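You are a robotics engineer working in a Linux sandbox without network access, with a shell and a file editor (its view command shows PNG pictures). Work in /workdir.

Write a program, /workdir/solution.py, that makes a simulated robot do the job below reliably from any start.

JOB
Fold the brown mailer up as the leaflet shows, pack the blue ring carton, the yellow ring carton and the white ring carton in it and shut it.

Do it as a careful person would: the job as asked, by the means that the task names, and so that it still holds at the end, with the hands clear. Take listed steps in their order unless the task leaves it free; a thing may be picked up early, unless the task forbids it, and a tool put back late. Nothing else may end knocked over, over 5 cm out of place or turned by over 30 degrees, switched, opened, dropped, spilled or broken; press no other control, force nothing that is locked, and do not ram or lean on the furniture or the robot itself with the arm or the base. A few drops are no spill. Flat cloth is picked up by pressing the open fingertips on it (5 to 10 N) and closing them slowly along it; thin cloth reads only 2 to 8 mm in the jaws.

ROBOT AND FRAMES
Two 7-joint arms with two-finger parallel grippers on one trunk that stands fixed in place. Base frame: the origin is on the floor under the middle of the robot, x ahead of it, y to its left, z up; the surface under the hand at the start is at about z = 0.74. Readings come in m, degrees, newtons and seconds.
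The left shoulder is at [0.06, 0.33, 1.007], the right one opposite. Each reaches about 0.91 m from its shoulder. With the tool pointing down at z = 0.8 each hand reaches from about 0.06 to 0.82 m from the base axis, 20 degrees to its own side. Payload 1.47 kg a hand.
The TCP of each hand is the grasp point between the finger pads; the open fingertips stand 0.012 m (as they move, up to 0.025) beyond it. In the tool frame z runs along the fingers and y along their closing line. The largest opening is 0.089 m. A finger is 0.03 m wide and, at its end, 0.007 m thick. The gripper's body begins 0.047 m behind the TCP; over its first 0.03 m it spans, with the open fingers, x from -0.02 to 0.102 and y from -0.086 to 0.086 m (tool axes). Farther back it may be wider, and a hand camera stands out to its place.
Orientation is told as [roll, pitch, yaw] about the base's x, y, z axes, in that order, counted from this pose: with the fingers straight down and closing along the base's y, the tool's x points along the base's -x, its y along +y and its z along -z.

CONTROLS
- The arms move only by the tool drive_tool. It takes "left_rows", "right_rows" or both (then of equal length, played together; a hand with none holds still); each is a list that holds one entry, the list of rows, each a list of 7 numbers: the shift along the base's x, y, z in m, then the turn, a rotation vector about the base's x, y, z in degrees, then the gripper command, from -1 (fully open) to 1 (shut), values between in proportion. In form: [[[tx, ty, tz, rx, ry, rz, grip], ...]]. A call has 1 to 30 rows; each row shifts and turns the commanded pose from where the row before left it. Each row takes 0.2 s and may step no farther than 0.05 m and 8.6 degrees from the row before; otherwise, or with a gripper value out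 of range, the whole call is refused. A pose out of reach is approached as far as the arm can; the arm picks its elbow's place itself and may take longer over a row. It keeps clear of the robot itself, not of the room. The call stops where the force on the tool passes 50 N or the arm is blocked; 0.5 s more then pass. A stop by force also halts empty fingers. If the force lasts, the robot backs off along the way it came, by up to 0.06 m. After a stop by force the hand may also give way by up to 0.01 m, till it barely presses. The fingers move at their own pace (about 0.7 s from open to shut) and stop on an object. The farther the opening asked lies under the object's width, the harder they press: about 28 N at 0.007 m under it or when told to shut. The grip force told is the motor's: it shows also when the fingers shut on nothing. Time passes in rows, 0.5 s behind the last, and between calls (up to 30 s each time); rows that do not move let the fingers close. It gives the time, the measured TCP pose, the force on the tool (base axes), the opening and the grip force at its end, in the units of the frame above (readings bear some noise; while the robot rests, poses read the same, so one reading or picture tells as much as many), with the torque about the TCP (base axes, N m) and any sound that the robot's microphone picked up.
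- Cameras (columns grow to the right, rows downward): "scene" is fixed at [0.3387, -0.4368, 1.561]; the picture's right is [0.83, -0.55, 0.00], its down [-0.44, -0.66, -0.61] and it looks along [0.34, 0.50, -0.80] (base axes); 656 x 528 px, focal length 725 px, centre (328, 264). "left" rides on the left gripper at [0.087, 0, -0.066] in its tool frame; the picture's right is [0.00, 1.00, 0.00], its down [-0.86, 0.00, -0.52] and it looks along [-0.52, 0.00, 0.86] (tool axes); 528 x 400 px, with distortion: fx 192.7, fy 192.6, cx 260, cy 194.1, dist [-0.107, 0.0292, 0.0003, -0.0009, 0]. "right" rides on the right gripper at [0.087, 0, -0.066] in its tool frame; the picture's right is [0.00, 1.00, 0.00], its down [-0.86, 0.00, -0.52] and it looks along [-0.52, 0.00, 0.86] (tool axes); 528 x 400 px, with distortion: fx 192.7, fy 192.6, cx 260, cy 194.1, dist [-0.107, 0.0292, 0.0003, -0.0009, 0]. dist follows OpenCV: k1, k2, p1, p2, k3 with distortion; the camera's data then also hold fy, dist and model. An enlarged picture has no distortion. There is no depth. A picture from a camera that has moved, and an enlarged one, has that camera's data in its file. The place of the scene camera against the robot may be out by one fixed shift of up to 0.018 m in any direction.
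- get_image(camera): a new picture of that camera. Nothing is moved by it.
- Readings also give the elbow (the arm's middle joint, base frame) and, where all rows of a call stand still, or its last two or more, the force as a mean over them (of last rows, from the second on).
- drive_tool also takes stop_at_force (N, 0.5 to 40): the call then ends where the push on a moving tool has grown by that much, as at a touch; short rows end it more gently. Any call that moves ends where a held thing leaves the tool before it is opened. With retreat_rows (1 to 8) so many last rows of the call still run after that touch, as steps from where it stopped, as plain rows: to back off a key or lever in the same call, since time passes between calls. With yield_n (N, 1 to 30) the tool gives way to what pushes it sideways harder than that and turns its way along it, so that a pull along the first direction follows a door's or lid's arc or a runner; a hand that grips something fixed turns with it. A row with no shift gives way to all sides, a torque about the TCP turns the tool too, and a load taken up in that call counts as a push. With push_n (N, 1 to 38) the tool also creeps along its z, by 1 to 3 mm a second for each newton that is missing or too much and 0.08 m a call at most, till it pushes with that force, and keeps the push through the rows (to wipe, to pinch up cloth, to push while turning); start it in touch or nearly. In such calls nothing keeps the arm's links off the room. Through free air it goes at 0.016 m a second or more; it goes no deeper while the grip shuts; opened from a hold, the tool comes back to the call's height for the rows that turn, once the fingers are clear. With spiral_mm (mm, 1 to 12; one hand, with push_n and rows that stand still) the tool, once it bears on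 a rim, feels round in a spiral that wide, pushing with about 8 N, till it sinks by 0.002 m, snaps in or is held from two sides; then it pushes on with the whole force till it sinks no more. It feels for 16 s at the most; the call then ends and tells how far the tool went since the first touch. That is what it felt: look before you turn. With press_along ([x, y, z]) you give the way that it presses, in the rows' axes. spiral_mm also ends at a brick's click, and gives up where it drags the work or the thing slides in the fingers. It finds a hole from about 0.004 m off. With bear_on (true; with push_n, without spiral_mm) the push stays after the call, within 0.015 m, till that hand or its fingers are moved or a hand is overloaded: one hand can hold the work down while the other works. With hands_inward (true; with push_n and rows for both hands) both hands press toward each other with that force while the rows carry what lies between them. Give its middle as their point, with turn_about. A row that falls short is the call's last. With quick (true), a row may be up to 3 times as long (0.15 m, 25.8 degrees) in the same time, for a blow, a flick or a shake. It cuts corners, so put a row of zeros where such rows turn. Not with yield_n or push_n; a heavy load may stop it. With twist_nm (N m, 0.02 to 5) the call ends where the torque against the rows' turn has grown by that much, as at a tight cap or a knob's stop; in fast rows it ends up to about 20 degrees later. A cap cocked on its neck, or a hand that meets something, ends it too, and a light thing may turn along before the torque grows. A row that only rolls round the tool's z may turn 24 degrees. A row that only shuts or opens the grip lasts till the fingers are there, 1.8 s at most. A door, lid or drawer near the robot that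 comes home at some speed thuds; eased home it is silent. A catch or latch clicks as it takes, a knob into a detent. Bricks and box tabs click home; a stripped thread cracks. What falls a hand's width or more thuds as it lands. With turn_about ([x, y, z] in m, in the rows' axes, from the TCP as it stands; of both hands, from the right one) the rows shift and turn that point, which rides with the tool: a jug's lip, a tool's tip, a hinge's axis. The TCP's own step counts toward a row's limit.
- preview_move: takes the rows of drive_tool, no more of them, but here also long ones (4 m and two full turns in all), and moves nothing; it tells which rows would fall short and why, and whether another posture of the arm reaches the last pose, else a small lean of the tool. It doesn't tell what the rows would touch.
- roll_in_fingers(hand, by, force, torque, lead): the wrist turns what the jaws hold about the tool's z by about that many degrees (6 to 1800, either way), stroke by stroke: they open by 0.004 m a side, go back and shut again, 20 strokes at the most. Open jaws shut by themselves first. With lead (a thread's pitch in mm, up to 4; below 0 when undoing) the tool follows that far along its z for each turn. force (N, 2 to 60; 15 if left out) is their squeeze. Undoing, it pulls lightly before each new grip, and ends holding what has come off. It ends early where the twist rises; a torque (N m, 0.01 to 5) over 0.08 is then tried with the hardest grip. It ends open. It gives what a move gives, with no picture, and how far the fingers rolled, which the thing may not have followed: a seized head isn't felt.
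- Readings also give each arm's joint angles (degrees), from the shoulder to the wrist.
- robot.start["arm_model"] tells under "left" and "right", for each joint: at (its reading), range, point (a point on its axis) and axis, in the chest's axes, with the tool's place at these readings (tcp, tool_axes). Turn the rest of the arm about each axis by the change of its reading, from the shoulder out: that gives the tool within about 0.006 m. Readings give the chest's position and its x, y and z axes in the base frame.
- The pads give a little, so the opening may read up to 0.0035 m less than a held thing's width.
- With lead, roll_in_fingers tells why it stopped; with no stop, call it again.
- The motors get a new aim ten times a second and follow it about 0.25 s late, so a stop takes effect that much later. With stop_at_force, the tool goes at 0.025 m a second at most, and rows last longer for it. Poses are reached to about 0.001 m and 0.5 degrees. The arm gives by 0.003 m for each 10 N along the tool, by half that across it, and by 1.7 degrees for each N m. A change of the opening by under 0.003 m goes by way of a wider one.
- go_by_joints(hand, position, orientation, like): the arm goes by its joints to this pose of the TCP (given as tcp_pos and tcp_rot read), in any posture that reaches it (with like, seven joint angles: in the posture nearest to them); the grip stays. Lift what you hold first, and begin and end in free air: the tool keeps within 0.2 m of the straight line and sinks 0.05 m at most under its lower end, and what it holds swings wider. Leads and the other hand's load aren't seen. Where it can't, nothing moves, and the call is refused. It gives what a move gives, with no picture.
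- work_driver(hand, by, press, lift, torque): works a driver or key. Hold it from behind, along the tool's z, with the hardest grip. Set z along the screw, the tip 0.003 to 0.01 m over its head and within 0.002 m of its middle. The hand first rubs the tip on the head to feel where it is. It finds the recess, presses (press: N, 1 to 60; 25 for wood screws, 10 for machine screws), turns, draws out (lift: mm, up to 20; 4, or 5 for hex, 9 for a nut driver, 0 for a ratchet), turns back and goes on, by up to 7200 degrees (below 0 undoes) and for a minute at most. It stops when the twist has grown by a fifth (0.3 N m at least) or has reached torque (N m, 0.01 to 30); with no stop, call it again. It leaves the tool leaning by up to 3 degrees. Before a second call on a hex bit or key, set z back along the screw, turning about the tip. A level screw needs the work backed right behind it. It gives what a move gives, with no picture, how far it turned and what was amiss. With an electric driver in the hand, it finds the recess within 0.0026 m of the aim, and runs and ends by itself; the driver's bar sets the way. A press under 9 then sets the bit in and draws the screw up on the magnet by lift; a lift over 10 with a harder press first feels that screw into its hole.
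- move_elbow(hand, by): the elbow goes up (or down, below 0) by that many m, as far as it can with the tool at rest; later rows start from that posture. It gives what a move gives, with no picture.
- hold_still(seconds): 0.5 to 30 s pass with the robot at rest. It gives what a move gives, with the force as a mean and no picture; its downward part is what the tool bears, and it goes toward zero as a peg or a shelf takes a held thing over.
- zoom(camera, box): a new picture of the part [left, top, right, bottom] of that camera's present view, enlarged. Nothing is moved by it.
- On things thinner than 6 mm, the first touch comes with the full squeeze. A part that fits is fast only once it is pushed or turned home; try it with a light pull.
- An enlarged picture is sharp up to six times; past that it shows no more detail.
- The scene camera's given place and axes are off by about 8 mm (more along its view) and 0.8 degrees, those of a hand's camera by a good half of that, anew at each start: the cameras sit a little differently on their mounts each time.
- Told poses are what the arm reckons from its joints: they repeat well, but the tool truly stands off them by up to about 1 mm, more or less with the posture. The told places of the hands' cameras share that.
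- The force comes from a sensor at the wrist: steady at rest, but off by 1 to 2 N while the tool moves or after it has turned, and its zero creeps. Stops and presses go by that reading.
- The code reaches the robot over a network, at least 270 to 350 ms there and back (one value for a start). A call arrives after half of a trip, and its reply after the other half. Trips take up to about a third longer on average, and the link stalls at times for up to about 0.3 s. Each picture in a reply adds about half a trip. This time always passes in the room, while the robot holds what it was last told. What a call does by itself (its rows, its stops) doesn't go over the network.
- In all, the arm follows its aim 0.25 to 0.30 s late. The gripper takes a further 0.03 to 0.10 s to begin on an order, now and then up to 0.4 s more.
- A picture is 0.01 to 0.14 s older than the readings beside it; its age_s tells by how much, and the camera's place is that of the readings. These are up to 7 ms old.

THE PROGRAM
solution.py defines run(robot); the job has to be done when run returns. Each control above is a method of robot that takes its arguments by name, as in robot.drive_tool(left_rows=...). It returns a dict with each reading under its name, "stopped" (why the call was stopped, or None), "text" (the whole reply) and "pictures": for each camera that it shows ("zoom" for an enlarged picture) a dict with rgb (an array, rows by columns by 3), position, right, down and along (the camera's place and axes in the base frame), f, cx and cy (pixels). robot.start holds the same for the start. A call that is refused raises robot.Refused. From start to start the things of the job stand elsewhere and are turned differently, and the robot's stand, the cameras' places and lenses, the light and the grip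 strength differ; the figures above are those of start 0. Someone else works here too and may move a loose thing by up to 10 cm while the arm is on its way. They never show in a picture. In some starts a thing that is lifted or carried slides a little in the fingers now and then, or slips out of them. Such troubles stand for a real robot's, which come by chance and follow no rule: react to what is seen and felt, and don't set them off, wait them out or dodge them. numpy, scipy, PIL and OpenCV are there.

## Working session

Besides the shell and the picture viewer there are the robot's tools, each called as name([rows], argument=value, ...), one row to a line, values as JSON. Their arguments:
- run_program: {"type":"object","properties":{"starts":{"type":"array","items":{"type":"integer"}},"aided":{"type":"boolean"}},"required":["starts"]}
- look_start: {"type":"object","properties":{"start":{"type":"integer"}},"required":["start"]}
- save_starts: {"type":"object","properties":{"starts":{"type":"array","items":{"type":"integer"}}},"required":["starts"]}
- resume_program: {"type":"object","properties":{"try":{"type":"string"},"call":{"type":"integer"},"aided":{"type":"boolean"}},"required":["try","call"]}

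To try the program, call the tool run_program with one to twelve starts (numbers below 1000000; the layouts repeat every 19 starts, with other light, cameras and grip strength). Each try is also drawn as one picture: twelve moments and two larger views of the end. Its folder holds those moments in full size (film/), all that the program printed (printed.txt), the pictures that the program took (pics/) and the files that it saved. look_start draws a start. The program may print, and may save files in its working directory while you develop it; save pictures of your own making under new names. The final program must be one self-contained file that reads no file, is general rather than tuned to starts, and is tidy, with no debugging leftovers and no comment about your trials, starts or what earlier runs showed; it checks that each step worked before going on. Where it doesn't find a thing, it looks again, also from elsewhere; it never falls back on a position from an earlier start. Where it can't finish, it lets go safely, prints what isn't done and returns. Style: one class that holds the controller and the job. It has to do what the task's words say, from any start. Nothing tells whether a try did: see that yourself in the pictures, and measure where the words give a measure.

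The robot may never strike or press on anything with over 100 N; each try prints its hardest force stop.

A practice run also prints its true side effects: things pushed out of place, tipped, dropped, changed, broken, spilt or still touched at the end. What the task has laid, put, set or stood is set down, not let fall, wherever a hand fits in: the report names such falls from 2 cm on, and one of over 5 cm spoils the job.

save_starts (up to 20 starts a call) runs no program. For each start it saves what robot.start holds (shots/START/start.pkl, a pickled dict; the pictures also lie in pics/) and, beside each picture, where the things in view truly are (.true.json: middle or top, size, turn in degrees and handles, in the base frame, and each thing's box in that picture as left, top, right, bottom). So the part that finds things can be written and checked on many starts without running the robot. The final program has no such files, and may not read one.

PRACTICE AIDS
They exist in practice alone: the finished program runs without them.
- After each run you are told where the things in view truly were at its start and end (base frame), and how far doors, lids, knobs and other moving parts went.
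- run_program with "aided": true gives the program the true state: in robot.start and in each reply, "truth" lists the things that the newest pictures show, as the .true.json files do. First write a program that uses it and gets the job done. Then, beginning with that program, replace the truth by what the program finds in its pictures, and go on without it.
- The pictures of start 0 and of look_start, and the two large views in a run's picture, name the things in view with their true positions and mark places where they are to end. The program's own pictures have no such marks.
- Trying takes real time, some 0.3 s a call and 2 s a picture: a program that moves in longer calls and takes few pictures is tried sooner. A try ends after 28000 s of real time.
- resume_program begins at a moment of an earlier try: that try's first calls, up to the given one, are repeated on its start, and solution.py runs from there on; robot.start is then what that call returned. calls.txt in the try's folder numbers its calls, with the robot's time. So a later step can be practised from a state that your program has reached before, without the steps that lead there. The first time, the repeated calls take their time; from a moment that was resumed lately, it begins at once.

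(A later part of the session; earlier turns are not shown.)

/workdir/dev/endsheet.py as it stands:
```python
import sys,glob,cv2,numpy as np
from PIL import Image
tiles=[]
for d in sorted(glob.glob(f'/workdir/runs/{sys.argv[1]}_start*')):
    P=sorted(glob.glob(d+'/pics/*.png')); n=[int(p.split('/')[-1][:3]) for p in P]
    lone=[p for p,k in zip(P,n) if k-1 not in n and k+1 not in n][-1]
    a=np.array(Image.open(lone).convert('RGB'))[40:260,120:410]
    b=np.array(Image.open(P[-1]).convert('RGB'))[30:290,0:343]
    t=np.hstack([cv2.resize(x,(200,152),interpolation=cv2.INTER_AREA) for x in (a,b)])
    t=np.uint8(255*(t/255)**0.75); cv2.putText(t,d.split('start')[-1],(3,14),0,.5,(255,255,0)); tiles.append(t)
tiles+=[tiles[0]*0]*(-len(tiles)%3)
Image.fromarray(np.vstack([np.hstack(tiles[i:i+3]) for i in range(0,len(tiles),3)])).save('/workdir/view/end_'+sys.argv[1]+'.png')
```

run_program(starts=[329,333,334,335,336,337,338,339,340,341])

```text
start 329: the program ran to its end; ended at 1039 s after 486 calls; force stops 0; side effects: none; picture: runs/066_start329/film.png
truly, at the start (base frame, m): brown mailer middle [0.59, 0.048, 0.741], turned 55.0 degrees; blue ring carton middle [0.7, 0.361, 0.754], turned -112.0 degrees; brown mailer inside top [0.586, 0.05, 0.743], turned 55.0 degrees; yellow ring carton middle [0.53, 0.318, 0.754], turned 27.0 degrees; white ring carton middle [0.583, -0.233, 0.754], turned -174.0 degrees; brown mailer left back ear middle [0.454, -0.002, 0.741], turned to 0.0 degrees (shut 90.0, open 0.0); brown mailer left inner wall middle [0.485, -0.104, 0.741], turned to 0.0 degrees (shut 90.0, open 0.0); brown mailer left wall top middle [0.502, -0.079, 0.741], turned to 0.0 degrees (shut 90.0, open 0.0); brown mailer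 left lid wing middle [0.391, 0.058, 0.741], turned to 0.0 degrees (shut 90.0, open 0.0); brown mailer left outer wall middle [0.52, -0.054, 0.741], turned to -0.0 degrees (shut 90.0, open 0.0); brown mailer tuck flap middle [0.385, 0.189, 0.741], turned to -0.0 degrees (shut 90.0, open 0.0); brown mailer right lid wing middle [0.509, 0.23, 0.741], turned to 0.0 degrees (shut 90.0, open 0.0); brown mailer lid middle [0.451, 0.143, 0.741], turned to -0.0 degrees (shut 90.0, open 0.0); brown mailer left front ear middle [0.592, -0.097, 0.741], turned to -0.0 degrees (shut 90.0, open 0.0); brown mailer back wall middle [0.52, 0.096, 0.741], turned to -0.0 degrees (shut 90.0, open 0.0); brown mailer right back ear middle [0.588, 0.192, 0.741], turned to 0.0 degrees (shut 90.0, open 0.0)
truly, at the end (base frame, m): brown mailer right wall top middle [0.507, -0.094, 0.797], turned to 89.1 degrees (shut 90.0, open 0.0); brown mailer left wall top middle [0.515, 0.091, 0.797], turned to 89.0 degrees (shut 90.0, open 0.0); brown mailer right outer wall middle [0.507, -0.097, 0.769], turned to 89.5 degrees (shut 90.0, open 0.0); brown mailer right lid wing middle [0.507, -0.086, 0.774], turned to 90.0 degrees (shut 90.0, open 0.0); brown mailer right inner wall middle [0.507, -0.09, 0.77], turned to 90.1 degrees (shut 90.0, open 0.0); brown mailer left outer wall middle [0.516, 0.095, 0.769], turned to 89.5 degrees (shut 90.0, open 0.0); brown mailer left lid wing middle [0.515, 0.083, 0.774], turned to 90.2 degrees (shut 90.0, open 0.0); brown mailer left inner wall middle [0.515, 0.087, 0.77], turned to 90.3 degrees (shut 90.0, open 0.0); brown mailer lid middle [0.512, -0.001, 0.794], turned to 91.0 degrees (shut 90.0, open 0.0); brown mailer front wall middle [0.453, 0.001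, 0.769], turned to 89.0 degrees (shut 90.0, open 0.0); brown mailer tuck flap middle [0.456, 0.001, 0.768], turned to 88.5 degrees (shut 90.0, open 0.0); brown mailer back wall middle [0.568, -0.004, 0.769], turned to 91.4 degrees (shut 90.0, open 0.0); steel flask middle [0.665, 0.507, 0.807], turned -90.0 degrees
truly, parts that move: brown mailer left back ear turns from 90 (shut) to 0 (open) degrees: 0 at the start, -6.5 to 155.4 on the way, 89.5 at the end; brown mailer left inner wall turns from 90 (shut) to 0 (open) degrees: 0 at the start, 0 to 107.4 on the way, 90.3 at the end; brown mailer left wall top turns from 90 (shut) to 0 (open) degrees: 0 at the start, 0 to 92.2 on the way, 89 at the end; brown mailer left lid wing turns from 90 (shut) to 0 (open) degrees: 0 at the start, 0 to 172 on the way, 90.2 at the end; brown mailer left outer wall turns from 90 (shut) to 0 (open) degrees: -0 at the start, -0 to 90.4 on the way, 89.5 at the end; brown mailer tuck flap turns from 90 (shut) to 0 (open) degrees: -0 at the start, -0.6 to 108.9 on the way, 88.5 at the end; brown mailer right lid wing turns from 90 (shut) to 0 (open) degrees: 0 at the start, -0.5 to 172 on the way, 90 at the end; brown mailer lid turns from 90 (shut) to 0 (open) degrees: -0 at the start, -33.4 to 91 on the way, 91 at the end
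A try to clear the blue carton out of the way failed: something is in the way of the hand
A try to clear the yellow carton out of the way failed: the fingers don't hold the carton by its sides
The mailer is packed and shut.

start 333: the program ran to its end; ended at 926 s after 435 calls; force stops 0; side effects: none; picture: runs/066_start333/film.png
truly, at the start (base frame, m): brown mailer middle [0.555, 0.104, 0.741], turned -87.0 degrees; blue ring carton middle [0.788, 0.429, 0.754], turned 7.0 degrees; brown mailer inside top [0.559, 0.105, 0.743], turned -87.0 degrees; yellow ring carton middle [0.699, 0.334, 0.754], turned 130.0 degrees; white ring carton middle [0.665, -0.198, 0.754], turned 48.0 degrees; brown mailer left inner wall middle [0.545, 0.289, 0.741], turned to 0.0 degrees (shut 90.0, open 0.0); brown mailer left wall top middle [0.547, 0.259, 0.741], turned to 0.0 degrees (shut 90.0, open 0.0); brown mailer right front ear middle [0.477, -0.018, 0.741], turned to -0.0 degrees (shut 90.0, open 0.0); brown mailer left outer wall middle [0.548, 0.228, 0.741], turned to -0.0 degrees (shut 90.0, open 0.0); brown mailer right inner wall middle [0.564, -0.08, 0.741], turned to 0.0 degrees (shut 90.0, open 0.0); brown mailer right wall top middle [0.563, -0.05, 0.741], turned to 0.0 degrees (shut 90.0, open 0.0); brown mailer left front ear middle [0.465, 0.218, 0.741], turned to -0.0 degrees (shut 90.0, open 0.0); brown mailer left back ear middle [0.632, 0.226, 0.741], turned to 0.0 degrees (shut 90.0, open 0.0); brown mailer right outer wall middle [0.561, -0.019, 0.741], turned to -0.0 degrees (shut 90.0, open 0.0); steel flask middle [0.665, 0.555, 0.807], turned -90.0 degrees; brown mailer front wall middle [0.47, 0.1, 0.741], turned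 to 0.0 degrees (shut 90.0, open 0.0)
truly, at the end (base frame, m): brown mailer right wall top middle [0.506, -0.097, 0.797], turned to 88.7 degrees (shut 90.0, open 0.0); brown mailer left wall top middle [0.514, 0.089, 0.797], turned to 88.5 degrees (shut 90.0, open 0.0); brown mailer right outer wall middle [0.506, -0.1, 0.769], turned to 89.5 degrees (shut 90.0, open 0.0); brown mailer right lid wing middle [0.507, -0.089, 0.774], turned to 88.9 degrees (shut 90.0, open 0.0); brown mailer right inner wall middle [0.507, -0.093, 0.77], turned to 90.5 degrees (shut 90.0, open 0.0); brown mailer left outer wall middle [0.514, 0.092, 0.769], turned to 89.5 degrees (shut 90.0, open 0.0); brown mailer left lid wing middle [0.514, 0.081, 0.774], turned to 88.9 degrees (shut 90.0, open 0.0); brown mailer left inner wall middle [0.514, 0.085, 0.77], turned to 90.8 degrees (shut 90.0, open 0.0); brown mailer lid middle [0.511, -0.004, 0.794], turned to 91.0 degrees (shut 90.0, open 0.0); brown mailer front wall middle [0.452, -0.001, 0.769], turned to 89.0 degrees (shut 90.0, open 0.0); brown mailer tuck flap middle [0.455, -0.002, 0.768], turned to 88.6 degrees (shut 90.0, open 0.0); brown mailer back wall middle [0.567, -0.006, 0.769], turned to 91.4 degrees (shut 90.0, open 0.0); steel flask middle [0.665, 0.555, 0.807], turned -90.0 degrees
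truly, parts that move: brown mailer left inner wall turns from 90 (shut) to 0 (open) degrees: 0 at the start, 0 to 108.9 on the way, 90.8 at the end; brown mailer left wall top turns from 90 (shut) to 0 (open) degrees: 0 at the start, 0 to 92 on the way, 88.5 at the end; brown mailer right front ear turns from 90 (shut) to 0 (open) degrees: -0 at the start, -4.8 to 163.4 on the way, 89.5 at the end; brown mailer left outer wall turns from 90 (shut) to 0 (open) degrees: -0 at the start, -0 to 90.5 on the way, 89.5 at the end; brown mailer right inner wall turns from 90 (shut) to 0 (open) degrees: 0 at the start, 0 to 108.1 on the way, 90.5 at the end; brown mailer right wall top turns from 90 (shut) to 0 (open) degrees: 0 at the start, 0 to 96.1 on the way, 88.7 at the end; brown mailer left front ear turns from 90 (shut) to 0 (open) degrees: -0 at the start, -4.8 to 163.6 on the way, 89.5 at the end; brown mailer left back ear turns from 90 (shut) to 0 (open) degrees: 0 at the start, -6.6 to 157.1 on the way, 89.5 at the end
The mailer is packed and shut.

start 334: the program ran to its end; ended at 1020 s after 481 calls; force stops 0; side effects: none; picture: runs/066_start334/film.png
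truly, at the start (base frame, m): brown mailer middle [0.569, -0.108, 0.741], turned -40.0 degrees; blue ring carton middle [0.622, 0.238, 0.754], turned 20.0 degrees; brown mailer inside top [0.572, -0.105, 0.743], turned -40.0 degrees; yellow ring carton middle [0.756, 0.249, 0.754], turned 20.0 degrees; white ring carton middle [0.739, -0.365, 0.754], turned 35.0 degrees; brown mailer front wall middle [0.515, -0.174, 0.741], turned to 0.0 degrees (shut 90.0, open 0.0); pink wax ring middle [0.5, 0.785, 0.765], turned 0.0 degrees; brown mailer left front ear middle [0.425, -0.098, 0.741], turned to -0.0 degrees (shut 90.0, open 0.0); brown mailer right front ear middle [0.607, -0.248, 0.741], turned to -0.0 degrees (shut 90.0, open 0.0); sprue base middle [0.615, 0.64, 0.793], turned -90.0 degrees; pink wax ring middle [0.6, 0.785, 0.765], turned 0.0 degrees; brown mailer left outer wall middle [0.474, -0.029, 0.741], turned to -0.0 degrees (shut 90.0, open 0.0); brown mailer right outer wall middle [0.665, -0.187, 0.741], turned to -0.0 degrees (shut 90.0, open 0.0); brown mailer left wall top middle [0.451, -0.01, 0.741], turned to 0.0 degrees (shut 90.0, open 0.0); pink wax ring middle [0.5, 0.885, 0.765], turned 0.0 degrees; steel flask middle [0.615, 0.455, 0.807], turned -90.0 degrees
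truly, at the end (base frame, m): brown mailer right wall top middle [0.483, -0.095, 0.797], turned to 89.1 degrees (shut 90.0, open 0.0); brown mailer left wall top middle [0.484, 0.09, 0.797], turned to 88.9 degrees (shut 90.0, open 0.0); brown mailer right outer wall middle [0.483, -0.099, 0.769], turned to 89.5 degrees (shut 90.0, open 0.0); brown mailer right lid wing middle [0.483, -0.087, 0.774], turned to 89.4 degrees (shut 90.0, open 0.0); brown mailer right inner wall middle [0.483, -0.091, 0.77], turned to 90.1 degrees (shut 90.0, open 0.0); brown mailer left outer wall middle [0.484, 0.093, 0.769], turned to 89.5 degrees (shut 90.0, open 0.0); brown mailer left lid wing middle [0.484, 0.082, 0.774], turned to 88.9 degrees (shut 90.0, open 0.0); brown mailer left inner wall middle [0.484, 0.086, 0.77], turned to 90.4 degrees (shut 90.0, open 0.0); brown mailer lid middle [0.484, -0.003, 0.794], turned to 91.0 degrees (shut 90.0, open 0.0); brown mailer front wall middle [0.426, -0.002, 0.769], turned to 89.0 degrees (shut 90.0, open 0.0); brown mailer tuck flap middle [0.429, -0.002, 0.768], turned to 88.6 degrees (shut 90.0, open 0.0); brown mailer back wall middle [0.541, -0.003, 0.769], turned to 91.4 degrees (shut 90.0, open 0.0); steel flask middle [0.615, 0.455, 0.807], turned -90.0 degrees
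truly, parts that move: brown mailer front wall turns from 90 (shut) to 0 (open) degrees: 0 at the start, -3.3 to 137.8 on the way, 89 at the end; brown mailer left front ear turns from 90 (shut) to 0 (open) degrees: -0 at the start, -5.4 to 163.9 on the way, 89.5 at the end; brown mailer right front ear turns from 90 (shut) to 0 (open) degrees: -0 at the start, -5.3 to 164.4 on the way, 89.5 at the end; brown mailer left outer wall turns from 90 (shut) to 0 (open) degrees: -0 at the start, -0 to 90.4 on the way, 89.5 at the end; brown mailer right outer wall turns from 90 (shut) to 0 (open) degrees: -0 at the start, -0 to 90.4 on the way, 89.5 at the end; brown mailer left wall top turns from 90 (shut) to 0 (open) degrees: 0 at the start, 0 to 92.2 on the way, 88.9 at the end; brown mailer left lid wing turns from 90 (shut) to 0 (open) degrees: 0 at the start, 0 to 169.6 on the way, 88.9 at the end; brown mailer left back ear turns from 90 (shut) to 0 (open) degrees: 0 at the start, -9.9 to 156.3 on the way, 89.5 at the end
A try to clear the white carton out of the way failed: stopped in row 7 (right hand): the held thing left the tool; the commanded pose is now the measured one
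A try to pack the yellow carton failed: the fingers don't hold the carton by its sides
A try to pack the yellow carton failed: stopped in row 17 (left hand): the held thing left the tool; the commanded pose is now the measured one
The mailer is packed and shut.

start 335: the program ran to its end; ended at 984 s after 456 calls; force stops 0; side effects: none; picture: runs/066_start335/film.png
truly, at the start (base frame, m): brown mailer middle [0.573, 0.036, 0.741], turned -55.0 degrees; blue ring carton middle [0.723, 0.304, 0.754], turned -106.0 degrees; brown mailer inside top [0.576, 0.038, 0.743], turned -55.0 degrees; yellow ring carton middle [0.601, 0.381, 0.754], turned -71.0 degrees; white ring carton middle [0.645, -0.299, 0.754], turned -105.0 degrees; brown mailer left inner wall middle [0.467, 0.187, 0.741], turned to 0.0 degrees (shut 90.0, open 0.0); brown mailer left wall top middle [0.484, 0.162, 0.741], turned to 0.0 degrees (shut 90.0, open 0.0); brown mailer left outer wall middle [0.502, 0.137, 0.741], turned to -0.0 degrees (shut 90.0, open 0.0); brown mailer left back ear middle [0.574, 0.181, 0.741], turned to 0.0 degrees (shut 90.0, open 0.0); brown mailer left lid wing middle [0.651, 0.22, 0.741], turned to 0.0 degrees (shut 90.0, open 0.0); brown mailer left front ear middle [0.437, 0.084, 0.741], turned to -0.0 degrees (shut 90.0, open 0.0); brown mailer right front ear middle [0.573, -0.108, 0.741], turned to -0.0 degrees (shut 90.0, open 0.0); brown mailer front wall middle [0.504, -0.013, 0.741], turned to 0.0 degrees (shut 90.0, open 0.0); steel flask middle [0.665, 0.505, 0.807], turned -90.0 degrees; brown mailer back wall middle [0.643, 0.085, 0.741], turned to -0.0 degrees (shut 90.0, open 0.0); brown mailer lid middle [0.711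, 0.134, 0.741], turned to -0.0 degrees (shut 90.0, open 0.0)
truly, at the end (base frame, m): brown mailer right wall top middle [0.503, -0.092, 0.797], turned to 89.4 degrees (shut 90.0, open 0.0); brown mailer left wall top middle [0.511, 0.093, 0.797], turned to 88.6 degrees (shut 90.0, open 0.0); brown mailer right outer wall middle [0.502, -0.095, 0.769], turned to 89.5 degrees (shut 90.0, open 0.0); brown mailer right lid wing middle [0.503, -0.084, 0.774], turned to 88.9 degrees (shut 90.0, open 0.0); brown mailer right inner wall middle [0.503, -0.088, 0.77], turned to 89.9 degrees (shut 90.0, open 0.0); brown mailer left outer wall middle [0.511, 0.097, 0.769], turned to 89.5 degrees (shut 90.0, open 0.0); brown mailer left lid wing middle [0.51, 0.086, 0.774], turned to 88.9 degrees (shut 90.0, open 0.0); brown mailer left inner wall middle [0.51, 0.09, 0.77], turned to 90.6 degrees (shut 90.0, open 0.0); brown mailer lid middle [0.507, 0.001, 0.794], turned to 91.0 degrees (shut 90.0, open 0.0); brown mailer front wall middle [0.449, 0.003, 0.769], turned to 89.0 degrees (shut 90.0, open 0.0); brown mailer tuck flap middle [0.452, 0.003, 0.768], turned to 88.6 degrees (shut 90.0, open 0.0); brown mailer back wall middle [0.563, -0.002, 0.769], turned to 91.4 degrees (shut 90.0, open 0.0); steel flask middle [0.665, 0.505, 0.807], turned -90.0 degrees
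truly, parts that move: brown mailer left inner wall turns from 90 (shut) to 0 (open) degrees: 0 at the start, 0 to 108.8 on the way, 90.6 at the end; brown mailer left wall top turns from 90 (shut) to 0 (open) degrees: 0 at the start, 0 to 94.7 on the way, 88.6 at the end; brown mailer left outer wall turns from 90 (shut) to 0 (open) degrees: -0 at the start, -0 to 90.4 on the way, 89.5 at the end; brown mailer left back ear turns from 90 (shut) to 0 (open) degrees: 0 at the start, -9.1 to 156.3 on the way, 89.5 at the end; brown mailer left lid wing turns from 90 (shut) to 0 (open) degrees: 0 at the start, 0 to 169.6 on the way, 88.9 at the end; brown mailer left front ear turns from 90 (shut) to 0 (open) degrees: -0 at the start, -3.6 to 160.1 on the way, 89.5 at the end; brown mailer right front ear turns from 90 (shut) to 0 (open) degrees: -0 at the start, -3.6 to 167.3 on the way, 89.5 at the end; brown mailer front wall turns from 90 (shut) to 0 (open) degrees: 0 at the start, -3.1 to 136.7 on the way, 89 at the end
A try to clear the blue carton out of the way failed: something is in the way of the hand
The mailer is packed and shut.

start 336: the program ran to its end; ended at 1094 s after 497 calls; force stops 0; side effects: none; picture: runs/066_start336/film.png
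truly, at the start (base frame, m): brown mailer middle [0.584, -0.022, 0.741], turned -114.0 degrees; blue ring carton middle [0.662, 0.249, 0.754], turned -76.0 degrees; brown mailer inside top [0.588, -0.024, 0.743], turned -114.0 degrees; yellow ring carton middle [0.819, 0.181, 0.754], turned 9.0 degrees; white ring carton middle [0.574, -0.379, 0.754], turned 57.0 degrees; brown mailer right back ear middle [0.612, -0.164, 0.741], turned to 0.0 degrees (shut 90.0, open 0.0); brown mailer right inner wall middle [0.508, -0.191, 0.741], turned to 0.0 degrees (shut 90.0, open 0.0); brown mailer right wall top middle [0.521, -0.163, 0.741], turned to 0.0 degrees (shut 90.0, open 0.0); brown mailer right lid wing middle [0.696, -0.187, 0.741], turned to 0.0 degrees (shut 90.0, open 0.0); brown mailer right outer wall middle [0.533, -0.135, 0.741], turned to -0.0 degrees (shut 90.0, open 0.0); brown mailer right front ear middle [0.459, -0.095, 0.741], turned to -0.0 degrees (shut 90.0, open 0.0); brown mailer back wall middle [0.662, -0.057, 0.741], turned to -0.0 degrees (shut 90.0, open 0.0); brown mailer lid middle [0.738, -0.091, 0.741], turned to -0.0 degrees (shut 90.0, open 0.0); brown mailer tuck flap middle [0.81, -0.124, 0.741], turned to -0.0 degrees (shut 90.0, open 0.0); brown mailer left front ear middle [0.556, 0.119, 0.741], turned to -0.0 degrees (shut 90.0, open 0.0); brown mailer front wall middle [0.507, 0.012, 0.741], turned to 0.0 degrees (shut 90.0, open 0.0)
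truly, at the end (base frame, m): brown mailer right wall top middle [0.532, -0.107, 0.797], turned to 89.3 degrees (shut 90.0, open 0.0); brown mailer left wall top middle [0.54, 0.078, 0.797], turned to 87.9 degrees (shut 90.0, open 0.0); brown mailer right outer wall middle [0.532, -0.111, 0.769], turned to 89.5 degrees (shut 90.0, open 0.0); brown mailer right lid wing middle [0.532, -0.099, 0.774], turned to 89.3 degrees (shut 90.0, open 0.0); brown mailer right inner wall middle [0.532, -0.103, 0.77], turned to 89.9 degrees (shut 90.0, open 0.0); brown mailer left outer wall middle [0.54, 0.081, 0.769], turned to 89.5 degrees (shut 90.0, open 0.0); brown mailer left lid wing middle [0.54, 0.07, 0.774], turned to 89.5 degrees (shut 90.0, open 0.0); brown mailer left inner wall middle [0.54, 0.074, 0.77], turned to 91.4 degrees (shut 90.0, open 0.0); brown mailer lid middle [0.536, -0.015, 0.794], turned to 91.0 degrees (shut 90.0, open 0.0); brown mailer front wall middle [0.478, -0.012, 0.769], turned to 89.0 degrees (shut 90.0, open 0.0); brown mailer tuck flap middle [0.481, -0.012, 0.768], turned to 88.6 degrees (shut 90.0, open 0.0); brown mailer back wall middle [0.593, -0.017, 0.769], turned to 91.4 degrees (shut 90.0, open 0.0); steel flask middle [0.665, 0.405, 0.807], turned -90.0 degrees
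truly, parts that move: brown mailer right back ear turns from 90 (shut) to 0 (open) degrees: 0 at the start, -27.9 to 155.2 on the way, 89.5 at the end; brown mailer right inner wall turns from 90 (shut) to 0 (open) degrees: 0 at the start, 0 to 107.1 on the way, 89.9 at the end; brown mailer right wall top turns from 90 (shut) to 0 (open) degrees: 0 at the start, 0 to 92.4 on the way, 89.3 at the end; brown mailer right lid wing turns from 90 (shut) to 0 (open) degrees: 0 at the start, 0 to 172 on the way, 89.3 at the end; brown mailer right outer wall turns from 90 (shut) to 0 (open) degrees: -0 at the start, -0 to 90.5 on the way, 89.5 at the end; brown mailer right front ear turns from 90 (shut) to 0 (open) degrees: -0 at the start, -3.8 to 163.1 on the way, 89.5 at the end; brown mailer back wall turns from 90 (shut) to 0 (open) degrees: -0 at the start, -0.2 to 147 on the way, 91.4 at the end; brown mailer lid turns from 90 (shut) to 0 (open) degrees: -0 at the start, -38.6 to 91 on the way, 91 at the end
A try to clear the blue carton out of the way failed: stopped in row 8 (left hand): the held thing left the tool; the commanded pose is now the measured one
A try to clear the blue carton out of the way failed: stopped in row 2 (left hand): the held thing left the tool; the commanded pose is now the measured one
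A try to raise and roll the left side wall failed: the back wall did not come upright
The mailer is packed and shut.

start 337: the program ran to its end; ended at 983 s after 441 calls; force stops 0; side effects: none; picture: runs/066_start337/film.png
truly, at the start (base frame, m): brown mailer middle [0.603, 0.129, 0.741], turned -154.0 degrees; blue ring carton middle [0.753, 0.283, 0.754], turned 115.0 degrees; brown mailer inside top [0.605, 0.126, 0.743], turned -154.0 degrees; yellow ring carton middle [0.562, 0.309, 0.754], turned 115.0 degrees; white ring carton middle [0.598, -0.275, 0.754], turned -160.0 degrees; brown mailer right lid wing middle [0.582, -0.069, 0.741], turned to 0.0 degrees (shut 90.0, open 0.0); brown mailer right back ear middle [0.533, 0.003, 0.741], turned to 0.0 degrees (shut 90.0, open 0.0); brown mailer right inner wall middle [0.437, 0.049, 0.741], turned to -0.0 degrees (shut 90.0, open 0.0); brown mailer right wall top middle [0.464, 0.062, 0.741], turned to -0.0 degrees (shut 90.0, open 0.0); brown mailer right front ear middle [0.46, 0.154, 0.741], turned to -0.0 degrees (shut 90.0, open 0.0); brown mailer front wall middle [0.566, 0.206, 0.741], turned to 0.0 degrees (shut 90.0, open 0.0); brown mailer right outer wall middle [0.492, 0.076, 0.741], turned to -0.0 degrees (shut 90.0, open 0.0); brown mailer lid middle [0.676, -0.022, 0.741], turned to -0.0 degrees (shut 90.0, open 0.0); steel flask middle [0.665, 0.505, 0.807], turned -90.0 degrees; brown mailer back wall middle [0.64, 0.053, 0.741], turned to -0.0 degrees (shut 90.0, open 0.0); brown mailer left front ear middle [0.672, 0.256, 0.741], turned to -0.0 degrees (shut 90.0, open 0.0)
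truly, at the end (base frame, m): brown mailer right wall top middle [0.536, -0.084, 0.797], turned to 89.2 degrees (shut 90.0, open 0.0); brown mailer left wall top middle [0.541, 0.101, 0.797], turned to 88.3 degrees (shut 90.0, open 0.0); brown mailer right outer wall middle [0.536, -0.087, 0.769], turned to 89.5 degrees (shut 90.0, open 0.0); brown mailer left outer wall middle [0.541, 0.105, 0.769], turned to 89.5 degrees (shut 90.0, open 0.0); brown mailer right lid wing middle [0.536, -0.076, 0.774], turned to 88.9 degrees (shut 90.0, open 0.0); brown mailer right inner wall middle [0.536, -0.08, 0.77], turned to 90.1 degrees (shut 90.0, open 0.0); brown mailer left lid wing middle [0.541, 0.094, 0.774], turned to 88.9 degrees (shut 90.0, open 0.0); brown mailer left inner wall middle [0.541, 0.098, 0.77], turned to 91.0 degrees (shut 90.0, open 0.0); brown mailer lid middle [0.539, 0.009, 0.794], turned to 91.0 degrees (shut 90.0, open 0.0); brown mailer front wall middle [0.481, 0.01, 0.769], turned to 89.0 degrees (shut 90.0, open 0.0); brown mailer tuck flap middle [0.484, 0.01, 0.768], turned to 88.6 degrees (shut 90.0, open 0.0); brown mailer back wall middle [0.595, 0.007, 0.769], turned to 91.4 degrees (shut 90.0, open 0.0); steel flask middle [0.665, 0.505, 0.807], turned -90.0 degrees
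truly, parts that move: brown mailer right lid wing turns from 90 (shut) to 0 (open) degrees: 0 at the start, -0.2 to 170.3 on the way, 88.9 at the end; brown mailer right back ear turns from 90 (shut) to 0 (open) degrees: 0 at the start, -25.4 to 156.3 on the way, 89.5 at the end; brown mailer right inner wall turns from 90 (shut) to 0 (open) degrees: -0 at the start, -0 to 107.3 on the way, 90.1 at the end; brown mailer right wall top turns from 90 (shut) to 0 (open) degrees: -0 at the start, -0 to 92.2 on the way, 89.2 at the end; brown mailer right front ear turns from 90 (shut) to 0 (open) degrees: -0 at the start, -5.9 to 165.2 on the way, 89.5 at the end; brown mailer front wall turns from 90 (shut) to 0 (open) degrees: 0 at the start, -3 to 138.1 on the way, 89 at the end; brown mailer right outer wall turns from 90 (shut) to 0 (open) degrees: -0 at the start, -0 to 90.4 on the way, 89.5 at the end; brown mailer lid turns from 90 (shut) to 0 (open) degrees: -0 at the start, -36.7 to 91 on the way, 91 at the end
A try to pack the blue carton failed: the fingers don't hold the carton by its sides
The mailer is packed and shut.

start 338: the program ran to its end; ended at 939 s after 412 calls; force stops 0; side effects: none; picture: runs/066_start338/film.png
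truly, at the start (base frame, m): brown mailer middle [0.554, 0.015, 0.741], turned -103.0 degrees; blue ring carton middle [0.542, 0.297, 0.754], turned 111.0 degrees; brown mailer inside top [0.558, 0.014, 0.743], turned -103.0 degrees; yellow ring carton middle [0.755, 0.246, 0.754], turned -92.0 degrees; white ring carton middle [0.796, -0.273, 0.754], turned -89.0 degrees; brown mailer right front ear middle [0.446, -0.081, 0.741], turned to -0.0 degrees (shut 90.0, open 0.0); brown mailer right inner wall middle [0.513, -0.165, 0.741], turned to 0.0 degrees (shut 90.0, open 0.0); brown mailer right wall top middle [0.52, -0.135, 0.741], turned to 0.0 degrees (shut 90.0, open 0.0); brown mailer right outer wall middle [0.527, -0.105, 0.741], turned to -0.0 degrees (shut 90.0, open 0.0); brown mailer left front ear middle [0.498, 0.148, 0.741], turned to -0.0 degrees (shut 90.0, open 0.0); brown mailer left inner wall middle [0.595, 0.195, 0.741], turned to 0.0 degrees (shut 90.0, open 0.0); brown mailer left wall top middle [0.588, 0.166, 0.741], turned to 0.0 degrees (shut 90.0, open 0.0); brown mailer right back ear middle [0.61, -0.118, 0.741], turned to 0.0 degrees (shut 90.0, open 0.0); brown mailer left outer wall middle [0.581, 0.136, 0.741], turned to -0.0 degrees (shut 90.0, open 0.0); brown mailer front wall middle [0.471, 0.034, 0.741], turned to 0.0 degrees (shut 90.0, open 0.0); brown mailer back wall middle [0.637, -0.004, 0.741], turned to -0.0 degrees (shut 90.0, open 0.0)
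truly, at the end (base frame, m): brown mailer left wall top middle [0.521, 0.112, 0.797], turned to 88.1 degrees (shut 90.0, open 0.0); brown mailer right wall top middle [0.53, -0.073, 0.797], turned to 89.1 degrees (shut 90.0, open 0.0); brown mailer left outer wall middle [0.521, 0.115, 0.769], turned to 89.5 degrees (shut 90.0, open 0.0); brown mailer left lid wing middle [0.521, 0.104, 0.774], turned to 89.6 degrees (shut 90.0, open 0.0); brown mailer left inner wall middle [0.521, 0.108, 0.77], turned to 91.1 degrees (shut 90.0, open 0.0); brown mailer right outer wall middle [0.53, -0.076, 0.769], turned to 89.5 degrees (shut 90.0, open 0.0); brown mailer right lid wing middle [0.529, -0.065, 0.774], turned to 89.9 degrees (shut 90.0, open 0.0); brown mailer right inner wall middle [0.53, -0.069, 0.77], turned to 90.2 degrees (shut 90.0, open 0.0); brown mailer lid middle [0.526, 0.02, 0.794], turned to 91.0 degrees (shut 90.0, open 0.0); brown mailer front wall middle [0.467, 0.017, 0.769], turned to 88.9 degrees (shut 90.0, open 0.0); brown mailer tuck flap middle [0.471, 0.017, 0.768], turned to 88.6 degrees (shut 90.0, open 0.0); brown mailer back wall middle [0.582, 0.022, 0.769], turned to 91.4 degrees (shut 90.0, open 0.0); steel flask middle [0.665, 0.505, 0.807], turned -90.0 degrees
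truly, parts that move: brown mailer right front ear turns from 90 (shut) to 0 (open) degrees: -0 at the start, -3 to 164.6 on the way, 89.5 at the end; brown mailer right inner wall turns from 90 (shut) to 0 (open) degrees: 0 at the start, 0 to 107 on the way, 90.2 at the end; brown mailer right wall top turns from 90 (shut) to 0 (open) degrees: 0 at the start, 0 to 97.9 on the way, 89.1 at the end; brown mailer right outer wall turns from 90 (shut) to 0 (open) degrees: -0 at the start, -0 to 90.5 on the way, 89.5 at the end; brown mailer left front ear turns from 90 (shut) to 0 (open) degrees: -0 at the start, -3.1 to 159.7 on the way, 89.5 at the end; brown mailer left inner wall turns from 90 (shut) to 0 (open) degrees: 0 at the start, 0 to 106.5 on the way, 91.1 at the end; brown mailer left wall top turns from 90 (shut) to 0 (open) degrees: 0 at the start, 0 to 90.5 on the way, 88.1 at the end; brown mailer right back ear turns from 90 (shut) to 0 (open) degrees: 0 at the start, -27.9 to 157 on the way, 89.5 at the end
The mailer is packed and shut.

start 339: the program ran to its end; ended at 1027 s after 462 calls; force stops 0; side effects: none; picture: runs/066_start339/film.png
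truly, at the start (base frame, m): brown mailer middle [0.498, 0.074, 0.741], turned -91.0 degrees; blue ring carton middle [0.582, 0.338, 0.754], turned 153.0 degrees; brown mailer inside top [0.502, 0.074, 0.743], turned -91.0 degrees; yellow ring carton middle [0.723, 0.434, 0.754], turned 169.0 degrees; white ring carton middle [0.572, -0.263, 0.754], turned 160.0 degrees; brown mailer right front ear middle [0.412, -0.042, 0.741], turned to -0.0 degrees (shut 90.0, open 0.0); brown mailer right wall top middle [0.496, -0.08, 0.741], turned to 0.0 degrees (shut 90.0, open 0.0); brown mailer right inner wall middle [0.495, -0.111, 0.741], turned to 0.0 degrees (shut 90.0, open 0.0); brown mailer right outer wall middle [0.496, -0.049, 0.741], turned to -0.0 degrees (shut 90.0, open 0.0); brown mailer front wall middle [0.413, 0.075, 0.741], turned to 0.0 degrees (shut 90.0, open 0.0); brown mailer right back ear middle [0.58, -0.045, 0.741], turned to 0.0 degrees (shut 90.0, open 0.0); brown mailer back wall middle [0.583, 0.073, 0.741], turned to -0.0 degrees (shut 90.0, open 0.0); pink wax ring middle [0.5, 0.885, 0.765], turned 0.0 degrees; steel flask middle [0.615, 0.555, 0.807], turned -90.0 degrees; brown mailer left front ear middle [0.416, 0.193, 0.741], turned to -0.0 degrees (shut 90.0, open 0.0); brown mailer right lid wing middle [0.666, -0.033, 0.741], turned to 0.0 degrees (shut 90.0, open 0.0)
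truly, at the end (base frame, m): brown mailer right wall top middle [0.456, -0.099, 0.797], turned to 88.6 degrees (shut 90.0, open 0.0); brown mailer left wall top middle [0.465, 0.086, 0.797], turned to 89.0 degrees (shut 90.0, open 0.0); brown mailer right outer wall middle [0.455, -0.103, 0.769], turned to 89.5 degrees (shut 90.0, open 0.0); brown mailer right lid wing middle [0.456, -0.091, 0.774], turned to 89.4 degrees (shut 90.0, open 0.0); brown mailer right inner wall middle [0.456, -0.095, 0.77], turned to 90.6 degrees (shut 90.0, open 0.0); brown mailer left outer wall middle [0.466, 0.089, 0.769], turned to 89.5 degrees (shut 90.0, open 0.0); brown mailer left lid wing middle [0.465, 0.078, 0.774], turned to 89.2 degrees (shut 90.0, open 0.0); brown mailer left inner wall middle [0.465, 0.082, 0.77], turned to 90.3 degrees (shut 90.0, open 0.0); brown mailer lid middle [0.461, -0.007, 0.794], turned to 91.0 degrees (shut 90.0, open 0.0); brown mailer front wall middle [0.403, -0.004, 0.769], turned to 89.0 degrees (shut 90.0, open 0.0); brown mailer tuck flap middle [0.406, -0.004, 0.768], turned to 88.6 degrees (shut 90.0, open 0.0); brown mailer back wall middle [0.517, -0.01, 0.769], turned to 91.4 degrees (shut 90.0, open 0.0); steel flask middle [0.615, 0.555, 0.807], turned -90.0 degrees
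truly, parts that move: brown mailer right front ear turns from 90 (shut) to 0 (open) degrees: -0 at the start, -5.8 to 164.8 on the way, 89.5 at the end; brown mailer right wall top turns from 90 (shut) to 0 (open) degrees: 0 at the start, 0 to 99 on the way, 88.6 at the end; brown mailer right inner wall turns from 90 (shut) to 0 (open) degrees: 0 at the start, 0 to 107.5 on the way, 90.6 at the end; brown mailer right outer wall turns from 90 (shut) to 0 (open) degrees: -0 at the start, -0 to 90.4 on the way, 89.5 at the end; brown mailer front wall turns from 90 (shut) to 0 (open) degrees: 0 at the start, -3 to 138 on the way, 89 at the end; brown mailer right back ear turns from 90 (shut) to 0 (open) degrees: 0 at the start, -26.7 to 155.5 on the way, 89.5 at the end; brown mailer back wall turns from 90 (shut) to 0 (open) degrees: -0 at the start, -0.2 to 146.6 on the way, 91.4 at the end; brown mailer left front ear turns from 90 (shut) to 0 (open) degrees: -0 at the start, -5.8 to 160.7 on the way, 89.5 at the end
A try to pack the blue carton failed: the fingers don't hold the carton by its sides
The mailer is packed and shut.

start 340: the program ran to its end; ended at 924 s after 437 calls; force stops 0; side effects: none; picture: runs/066_start340/film.png
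truly, at the start (base frame, m): brown mailer middle [0.52, -0.053, 0.742], turned -88.0 degrees; blue ring carton middle [0.551, 0.239, 0.754], turned 35.0 degrees; brown mailer inside top [0.524, -0.053, 0.743], turned -88.0 degrees; yellow ring carton middle [0.675, 0.116, 0.754], turned 172.0 degrees; white ring carton middle [0.726, -0.304, 0.754], turned 83.0 degrees; pink wax ring middle [0.5, 0.735, 0.765], turned 0.0 degrees; pink wax ring middle [0.6, 0.735, 0.765], turned 0.0 degrees; pink wax ring middle [0.5, 0.835, 0.765], turned 0.0 degrees; pink wax ring middle [0.55, 0.835, 0.765], turned 0.0 degrees; sprue base middle [0.615, 0.59, 0.793], turned -90.0 degrees; brown mailer right front ear middle [0.441, -0.174, 0.741], turned to 0.0 degrees (shut 90.0, open 0.0); pattern block middle [0.6, 0.785, 0.747], turned -90.0 degrees; pink wax ring middle [0.6, 0.835, 0.765], turned 0.0 degrees; brown mailer right wall top middle [0.526, -0.208, 0.742], turned to 0.0 degrees (shut 90.0, open 0.0); brown mailer right outer wall middle [0.524, -0.177, 0.742], turned to 0.0 degrees (shut 90.0, open 0.0); brown mailer right inner wall middle [0.527, -0.238, 0.742], turned to 0.0 degrees (shut 90.0, open 0.0)
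truly, at the end (base frame, m): brown mailer right wall top middle [0.481, -0.096, 0.797], turned to 89.0 degrees (shut 90.0, open 0.0); brown mailer left wall top middle [0.482, 0.089, 0.797], turned to 89.7 degrees (shut 90.0, open 0.0); brown mailer right outer wall middle [0.481, -0.1, 0.769], turned to 89.5 degrees (shut 90.0, open 0.0); brown mailer right lid wing middle [0.481, -0.088, 0.774], turned to 89.0 degrees (shut 90.0, open 0.0); brown mailer right inner wall middle [0.481, -0.092, 0.77], turned to 90.3 degrees (shut 90.0, open 0.0); brown mailer left outer wall middle [0.482, 0.092, 0.769], turned to 89.5 degrees (shut 90.0, open 0.0); brown mailer left lid wing middle [0.482, 0.081, 0.774], turned to 89.6 degrees (shut 90.0, open 0.0); brown mailer left inner wall middle [0.482, 0.085, 0.77], turned to 89.6 degrees (shut 90.0, open 0.0); brown mailer lid middle [0.482, -0.004, 0.794], turned to 91.0 degrees (shut 90.0, open 0.0); brown mailer front wall middle [0.423, -0.003, 0.769], turned to 88.8 degrees (shut 90.0, open 0.0); brown mailer tuck flap middle [0.427, -0.003, 0.768], turned to 88.6 degrees (shut 90.0, open 0.0); brown mailer back wall middle [0.538, -0.004, 0.769], turned to 91.4 degrees (shut 90.0, open 0.0); steel flask middle [0.615, 0.405, 0.807], turned -90.0 degrees
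truly, parts that move: brown mailer right front ear turns from 90 (shut) to 0 (open) degrees: 0 at the start, -4.1 to 163.2 on the way, 89.5 at the end; brown mailer right wall top turns from 90 (shut) to 0 (open) degrees: 0 at the start, 0 to 91.5 on the way, 89 at the end; brown mailer right outer wall turns from 90 (shut) to 0 (open) degrees: 0 at the start, 0 to 90.4 on the way, 89.5 at the end; brown mailer right inner wall turns from 90 (shut) to 0 (open) degrees: 0 at the start, 0 to 106.3 on the way, 90.3 at the end; brown mailer left wall top turns from 90 (shut) to 0 (open) degrees: 0 at the start, 0 to 92.6 on the way, 89.7 at the end; brown mailer left outer wall turns from 90 (shut) to 0 (open) degrees: 0 at the start, 0 to 90.4 on the way, 89.5 at the end; brown mailer left inner wall turns from 90 (shut) to 0 (open) degrees: 0 at the start, 0 to 100.2 on the way, 89.6 at the end; brown mailer left back ear turns from 90 (shut) to 0 (open) degrees: 0 at the start, -12.9 to 157.7 on the way, 89.5 at the end
A try to clear the blue carton out of the way failed: stopped in row 8 (left hand): the held thing left the tool; the commanded pose is now the measured one
The mailer is packed and shut.

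start 341: the program ran to its end; ended at 1075 s after 470 calls; force stops 0; side effects: none; picture: runs/066_start341/film.png
truly, at the start (base frame, m): brown mailer middle [0.571, 0.066, 0.741], turned -120.0 degrees; blue ring carton middle [0.546, 0.335, 0.754], turned 27.0 degrees; brown mailer inside top [0.574, 0.064, 0.743], turned -120.0 degrees; yellow ring carton middle [0.716, 0.326, 0.754], turned 28.0 degrees; white ring carton middle [0.631, -0.202, 0.754], turned -23.0 degrees; brown mailer right inner wall middle [0.477, -0.093, 0.741], turned to 0.0 degrees (shut 90.0, open 0.0); brown mailer right wall top middle [0.492, -0.067, 0.741], turned to 0.0 degrees (shut 90.0, open 0.0); brown mailer right outer wall middle [0.508, -0.04, 0.741], turned to -0.0 degrees (shut 90.0, open 0.0); brown mailer right back ear middle [0.583, -0.078, 0.741], turned to 0.0 degrees (shut 90.0, open 0.0); brown mailer right front ear middle [0.439, 0.007, 0.741], turned to -0.0 degrees (shut 90.0, open 0.0); brown mailer right lid wing middle [0.664, -0.11, 0.741], turned to 0.0 degrees (shut 90.0, open 0.0); brown mailer back wall middle [0.644, 0.023, 0.741], turned to -0.0 degrees (shut 90.0, open 0.0); brown mailer front wall middle [0.497, 0.109, 0.741], turned to 0.0 degrees (shut 90.0, open 0.0); brown mailer lid middle [0.716, -0.019, 0.741], turned to -0.0 degrees (shut 90.0, open 0.0); brown mailer left front ear middle [0.558, 0.21, 0.741], turned to -0.0 degrees (shut 90.0, open 0.0); brown mailer tuck flap middle [0.784, -0.059, 0.741], turned to -0.0 degrees (shut 90.0, open 0.0)
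truly, at the end (base frame, m): brown mailer right wall top middle [0.504, -0.098, 0.797], turned to 88.9 degrees (shut 90.0, open 0.0); brown mailer left wall top middle [0.517, 0.087, 0.797], turned to 89.3 degrees (shut 90.0, open 0.0); brown mailer right outer wall middle [0.504, -0.102, 0.769], turned to 89.5 degrees (shut 90.0, open 0.0); brown mailer right lid wing middle [0.504, -0.091, 0.774], turned to 88.9 degrees (shut 90.0, open 0.0); brown mailer right inner wall middle [0.504, -0.095, 0.77], turned to 90.4 degrees (shut 90.0, open 0.0); brown mailer left outer wall middle [0.517, 0.09, 0.769], turned to 89.5 degrees (shut 90.0, open 0.0); brown mailer left lid wing middle [0.516, 0.079, 0.774], turned to 88.9 degrees (shut 90.0, open 0.0); brown mailer left inner wall middle [0.517, 0.083, 0.77], turned to 89.9 degrees (shut 90.0, open 0.0); brown mailer lid middle [0.511, -0.006, 0.794], turned to 91.0 degrees (shut 90.0, open 0.0); brown mailer front wall middle [0.453, -0.002, 0.769], turned to 89.0 degrees (shut 90.0, open 0.0); brown mailer tuck flap middle [0.456, -0.002, 0.768], turned to 88.5 degrees (shut 90.0, open 0.0); brown mailer back wall middle [0.567, -0.01, 0.769], turned to 91.4 degrees (shut 90.0, open 0.0); steel flask middle [0.665, 0.555, 0.807], turned -90.0 degrees
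truly, parts that move: brown mailer right inner wall turns from 90 (shut) to 0 (open) degrees: 0 at the start, 0 to 108.9 on the way, 90.4 at the end; brown mailer right wall top turns from 90 (shut) to 0 (open) degrees: 0 at the start, 0 to 97.6 on the way, 88.9 at the end; brown mailer right outer wall turns from 90 (shut) to 0 (open) degrees: -0 at the start, -0 to 90.4 on the way, 89.5 at the end; brown mailer right back ear turns from 90 (shut) to 0 (open) degrees: 0 at the start, -23.9 to 154.8 on the way, 89.5 at the end; brown mailer right front ear turns from 90 (shut) to 0 (open) degrees: -0 at the start, -6.1 to 161 on the way, 89.5 at the end; brown mailer right lid wing turns from 90 (shut) to 0 (open) degrees: 0 at the start, 0 to 169.7 on the way, 88.9 at the end; brown mailer back wall turns from 90 (shut) to 0 (open) degrees: -0 at the start, -0.4 to 145.6 on the way, 91.4 at the end; brown mailer front wall turns from 90 (shut) to 0 (open) degrees: 0 at the start, -3.4 to 138.1 on the way, 89 at the end
A try to raise and roll the left side wall failed: the back wall did not come upright
The mailer is packed and shut.
```

```bash
cd /workdir; md5sum solution.py dev/old/final_c.py; cd dev; python endsheet.py 066; ls -la /workdir/view/end_066.png
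```

```text
a97c7bfce8d5ad04e8a16e7ff08416e6  solution.py
a97c7bfce8d5ad04e8a16e7ff08416e6  dev/old/final_c.py
-rw-r--r-- 1 agent agent 757426 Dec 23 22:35 /workdir/view/end_066.png
```

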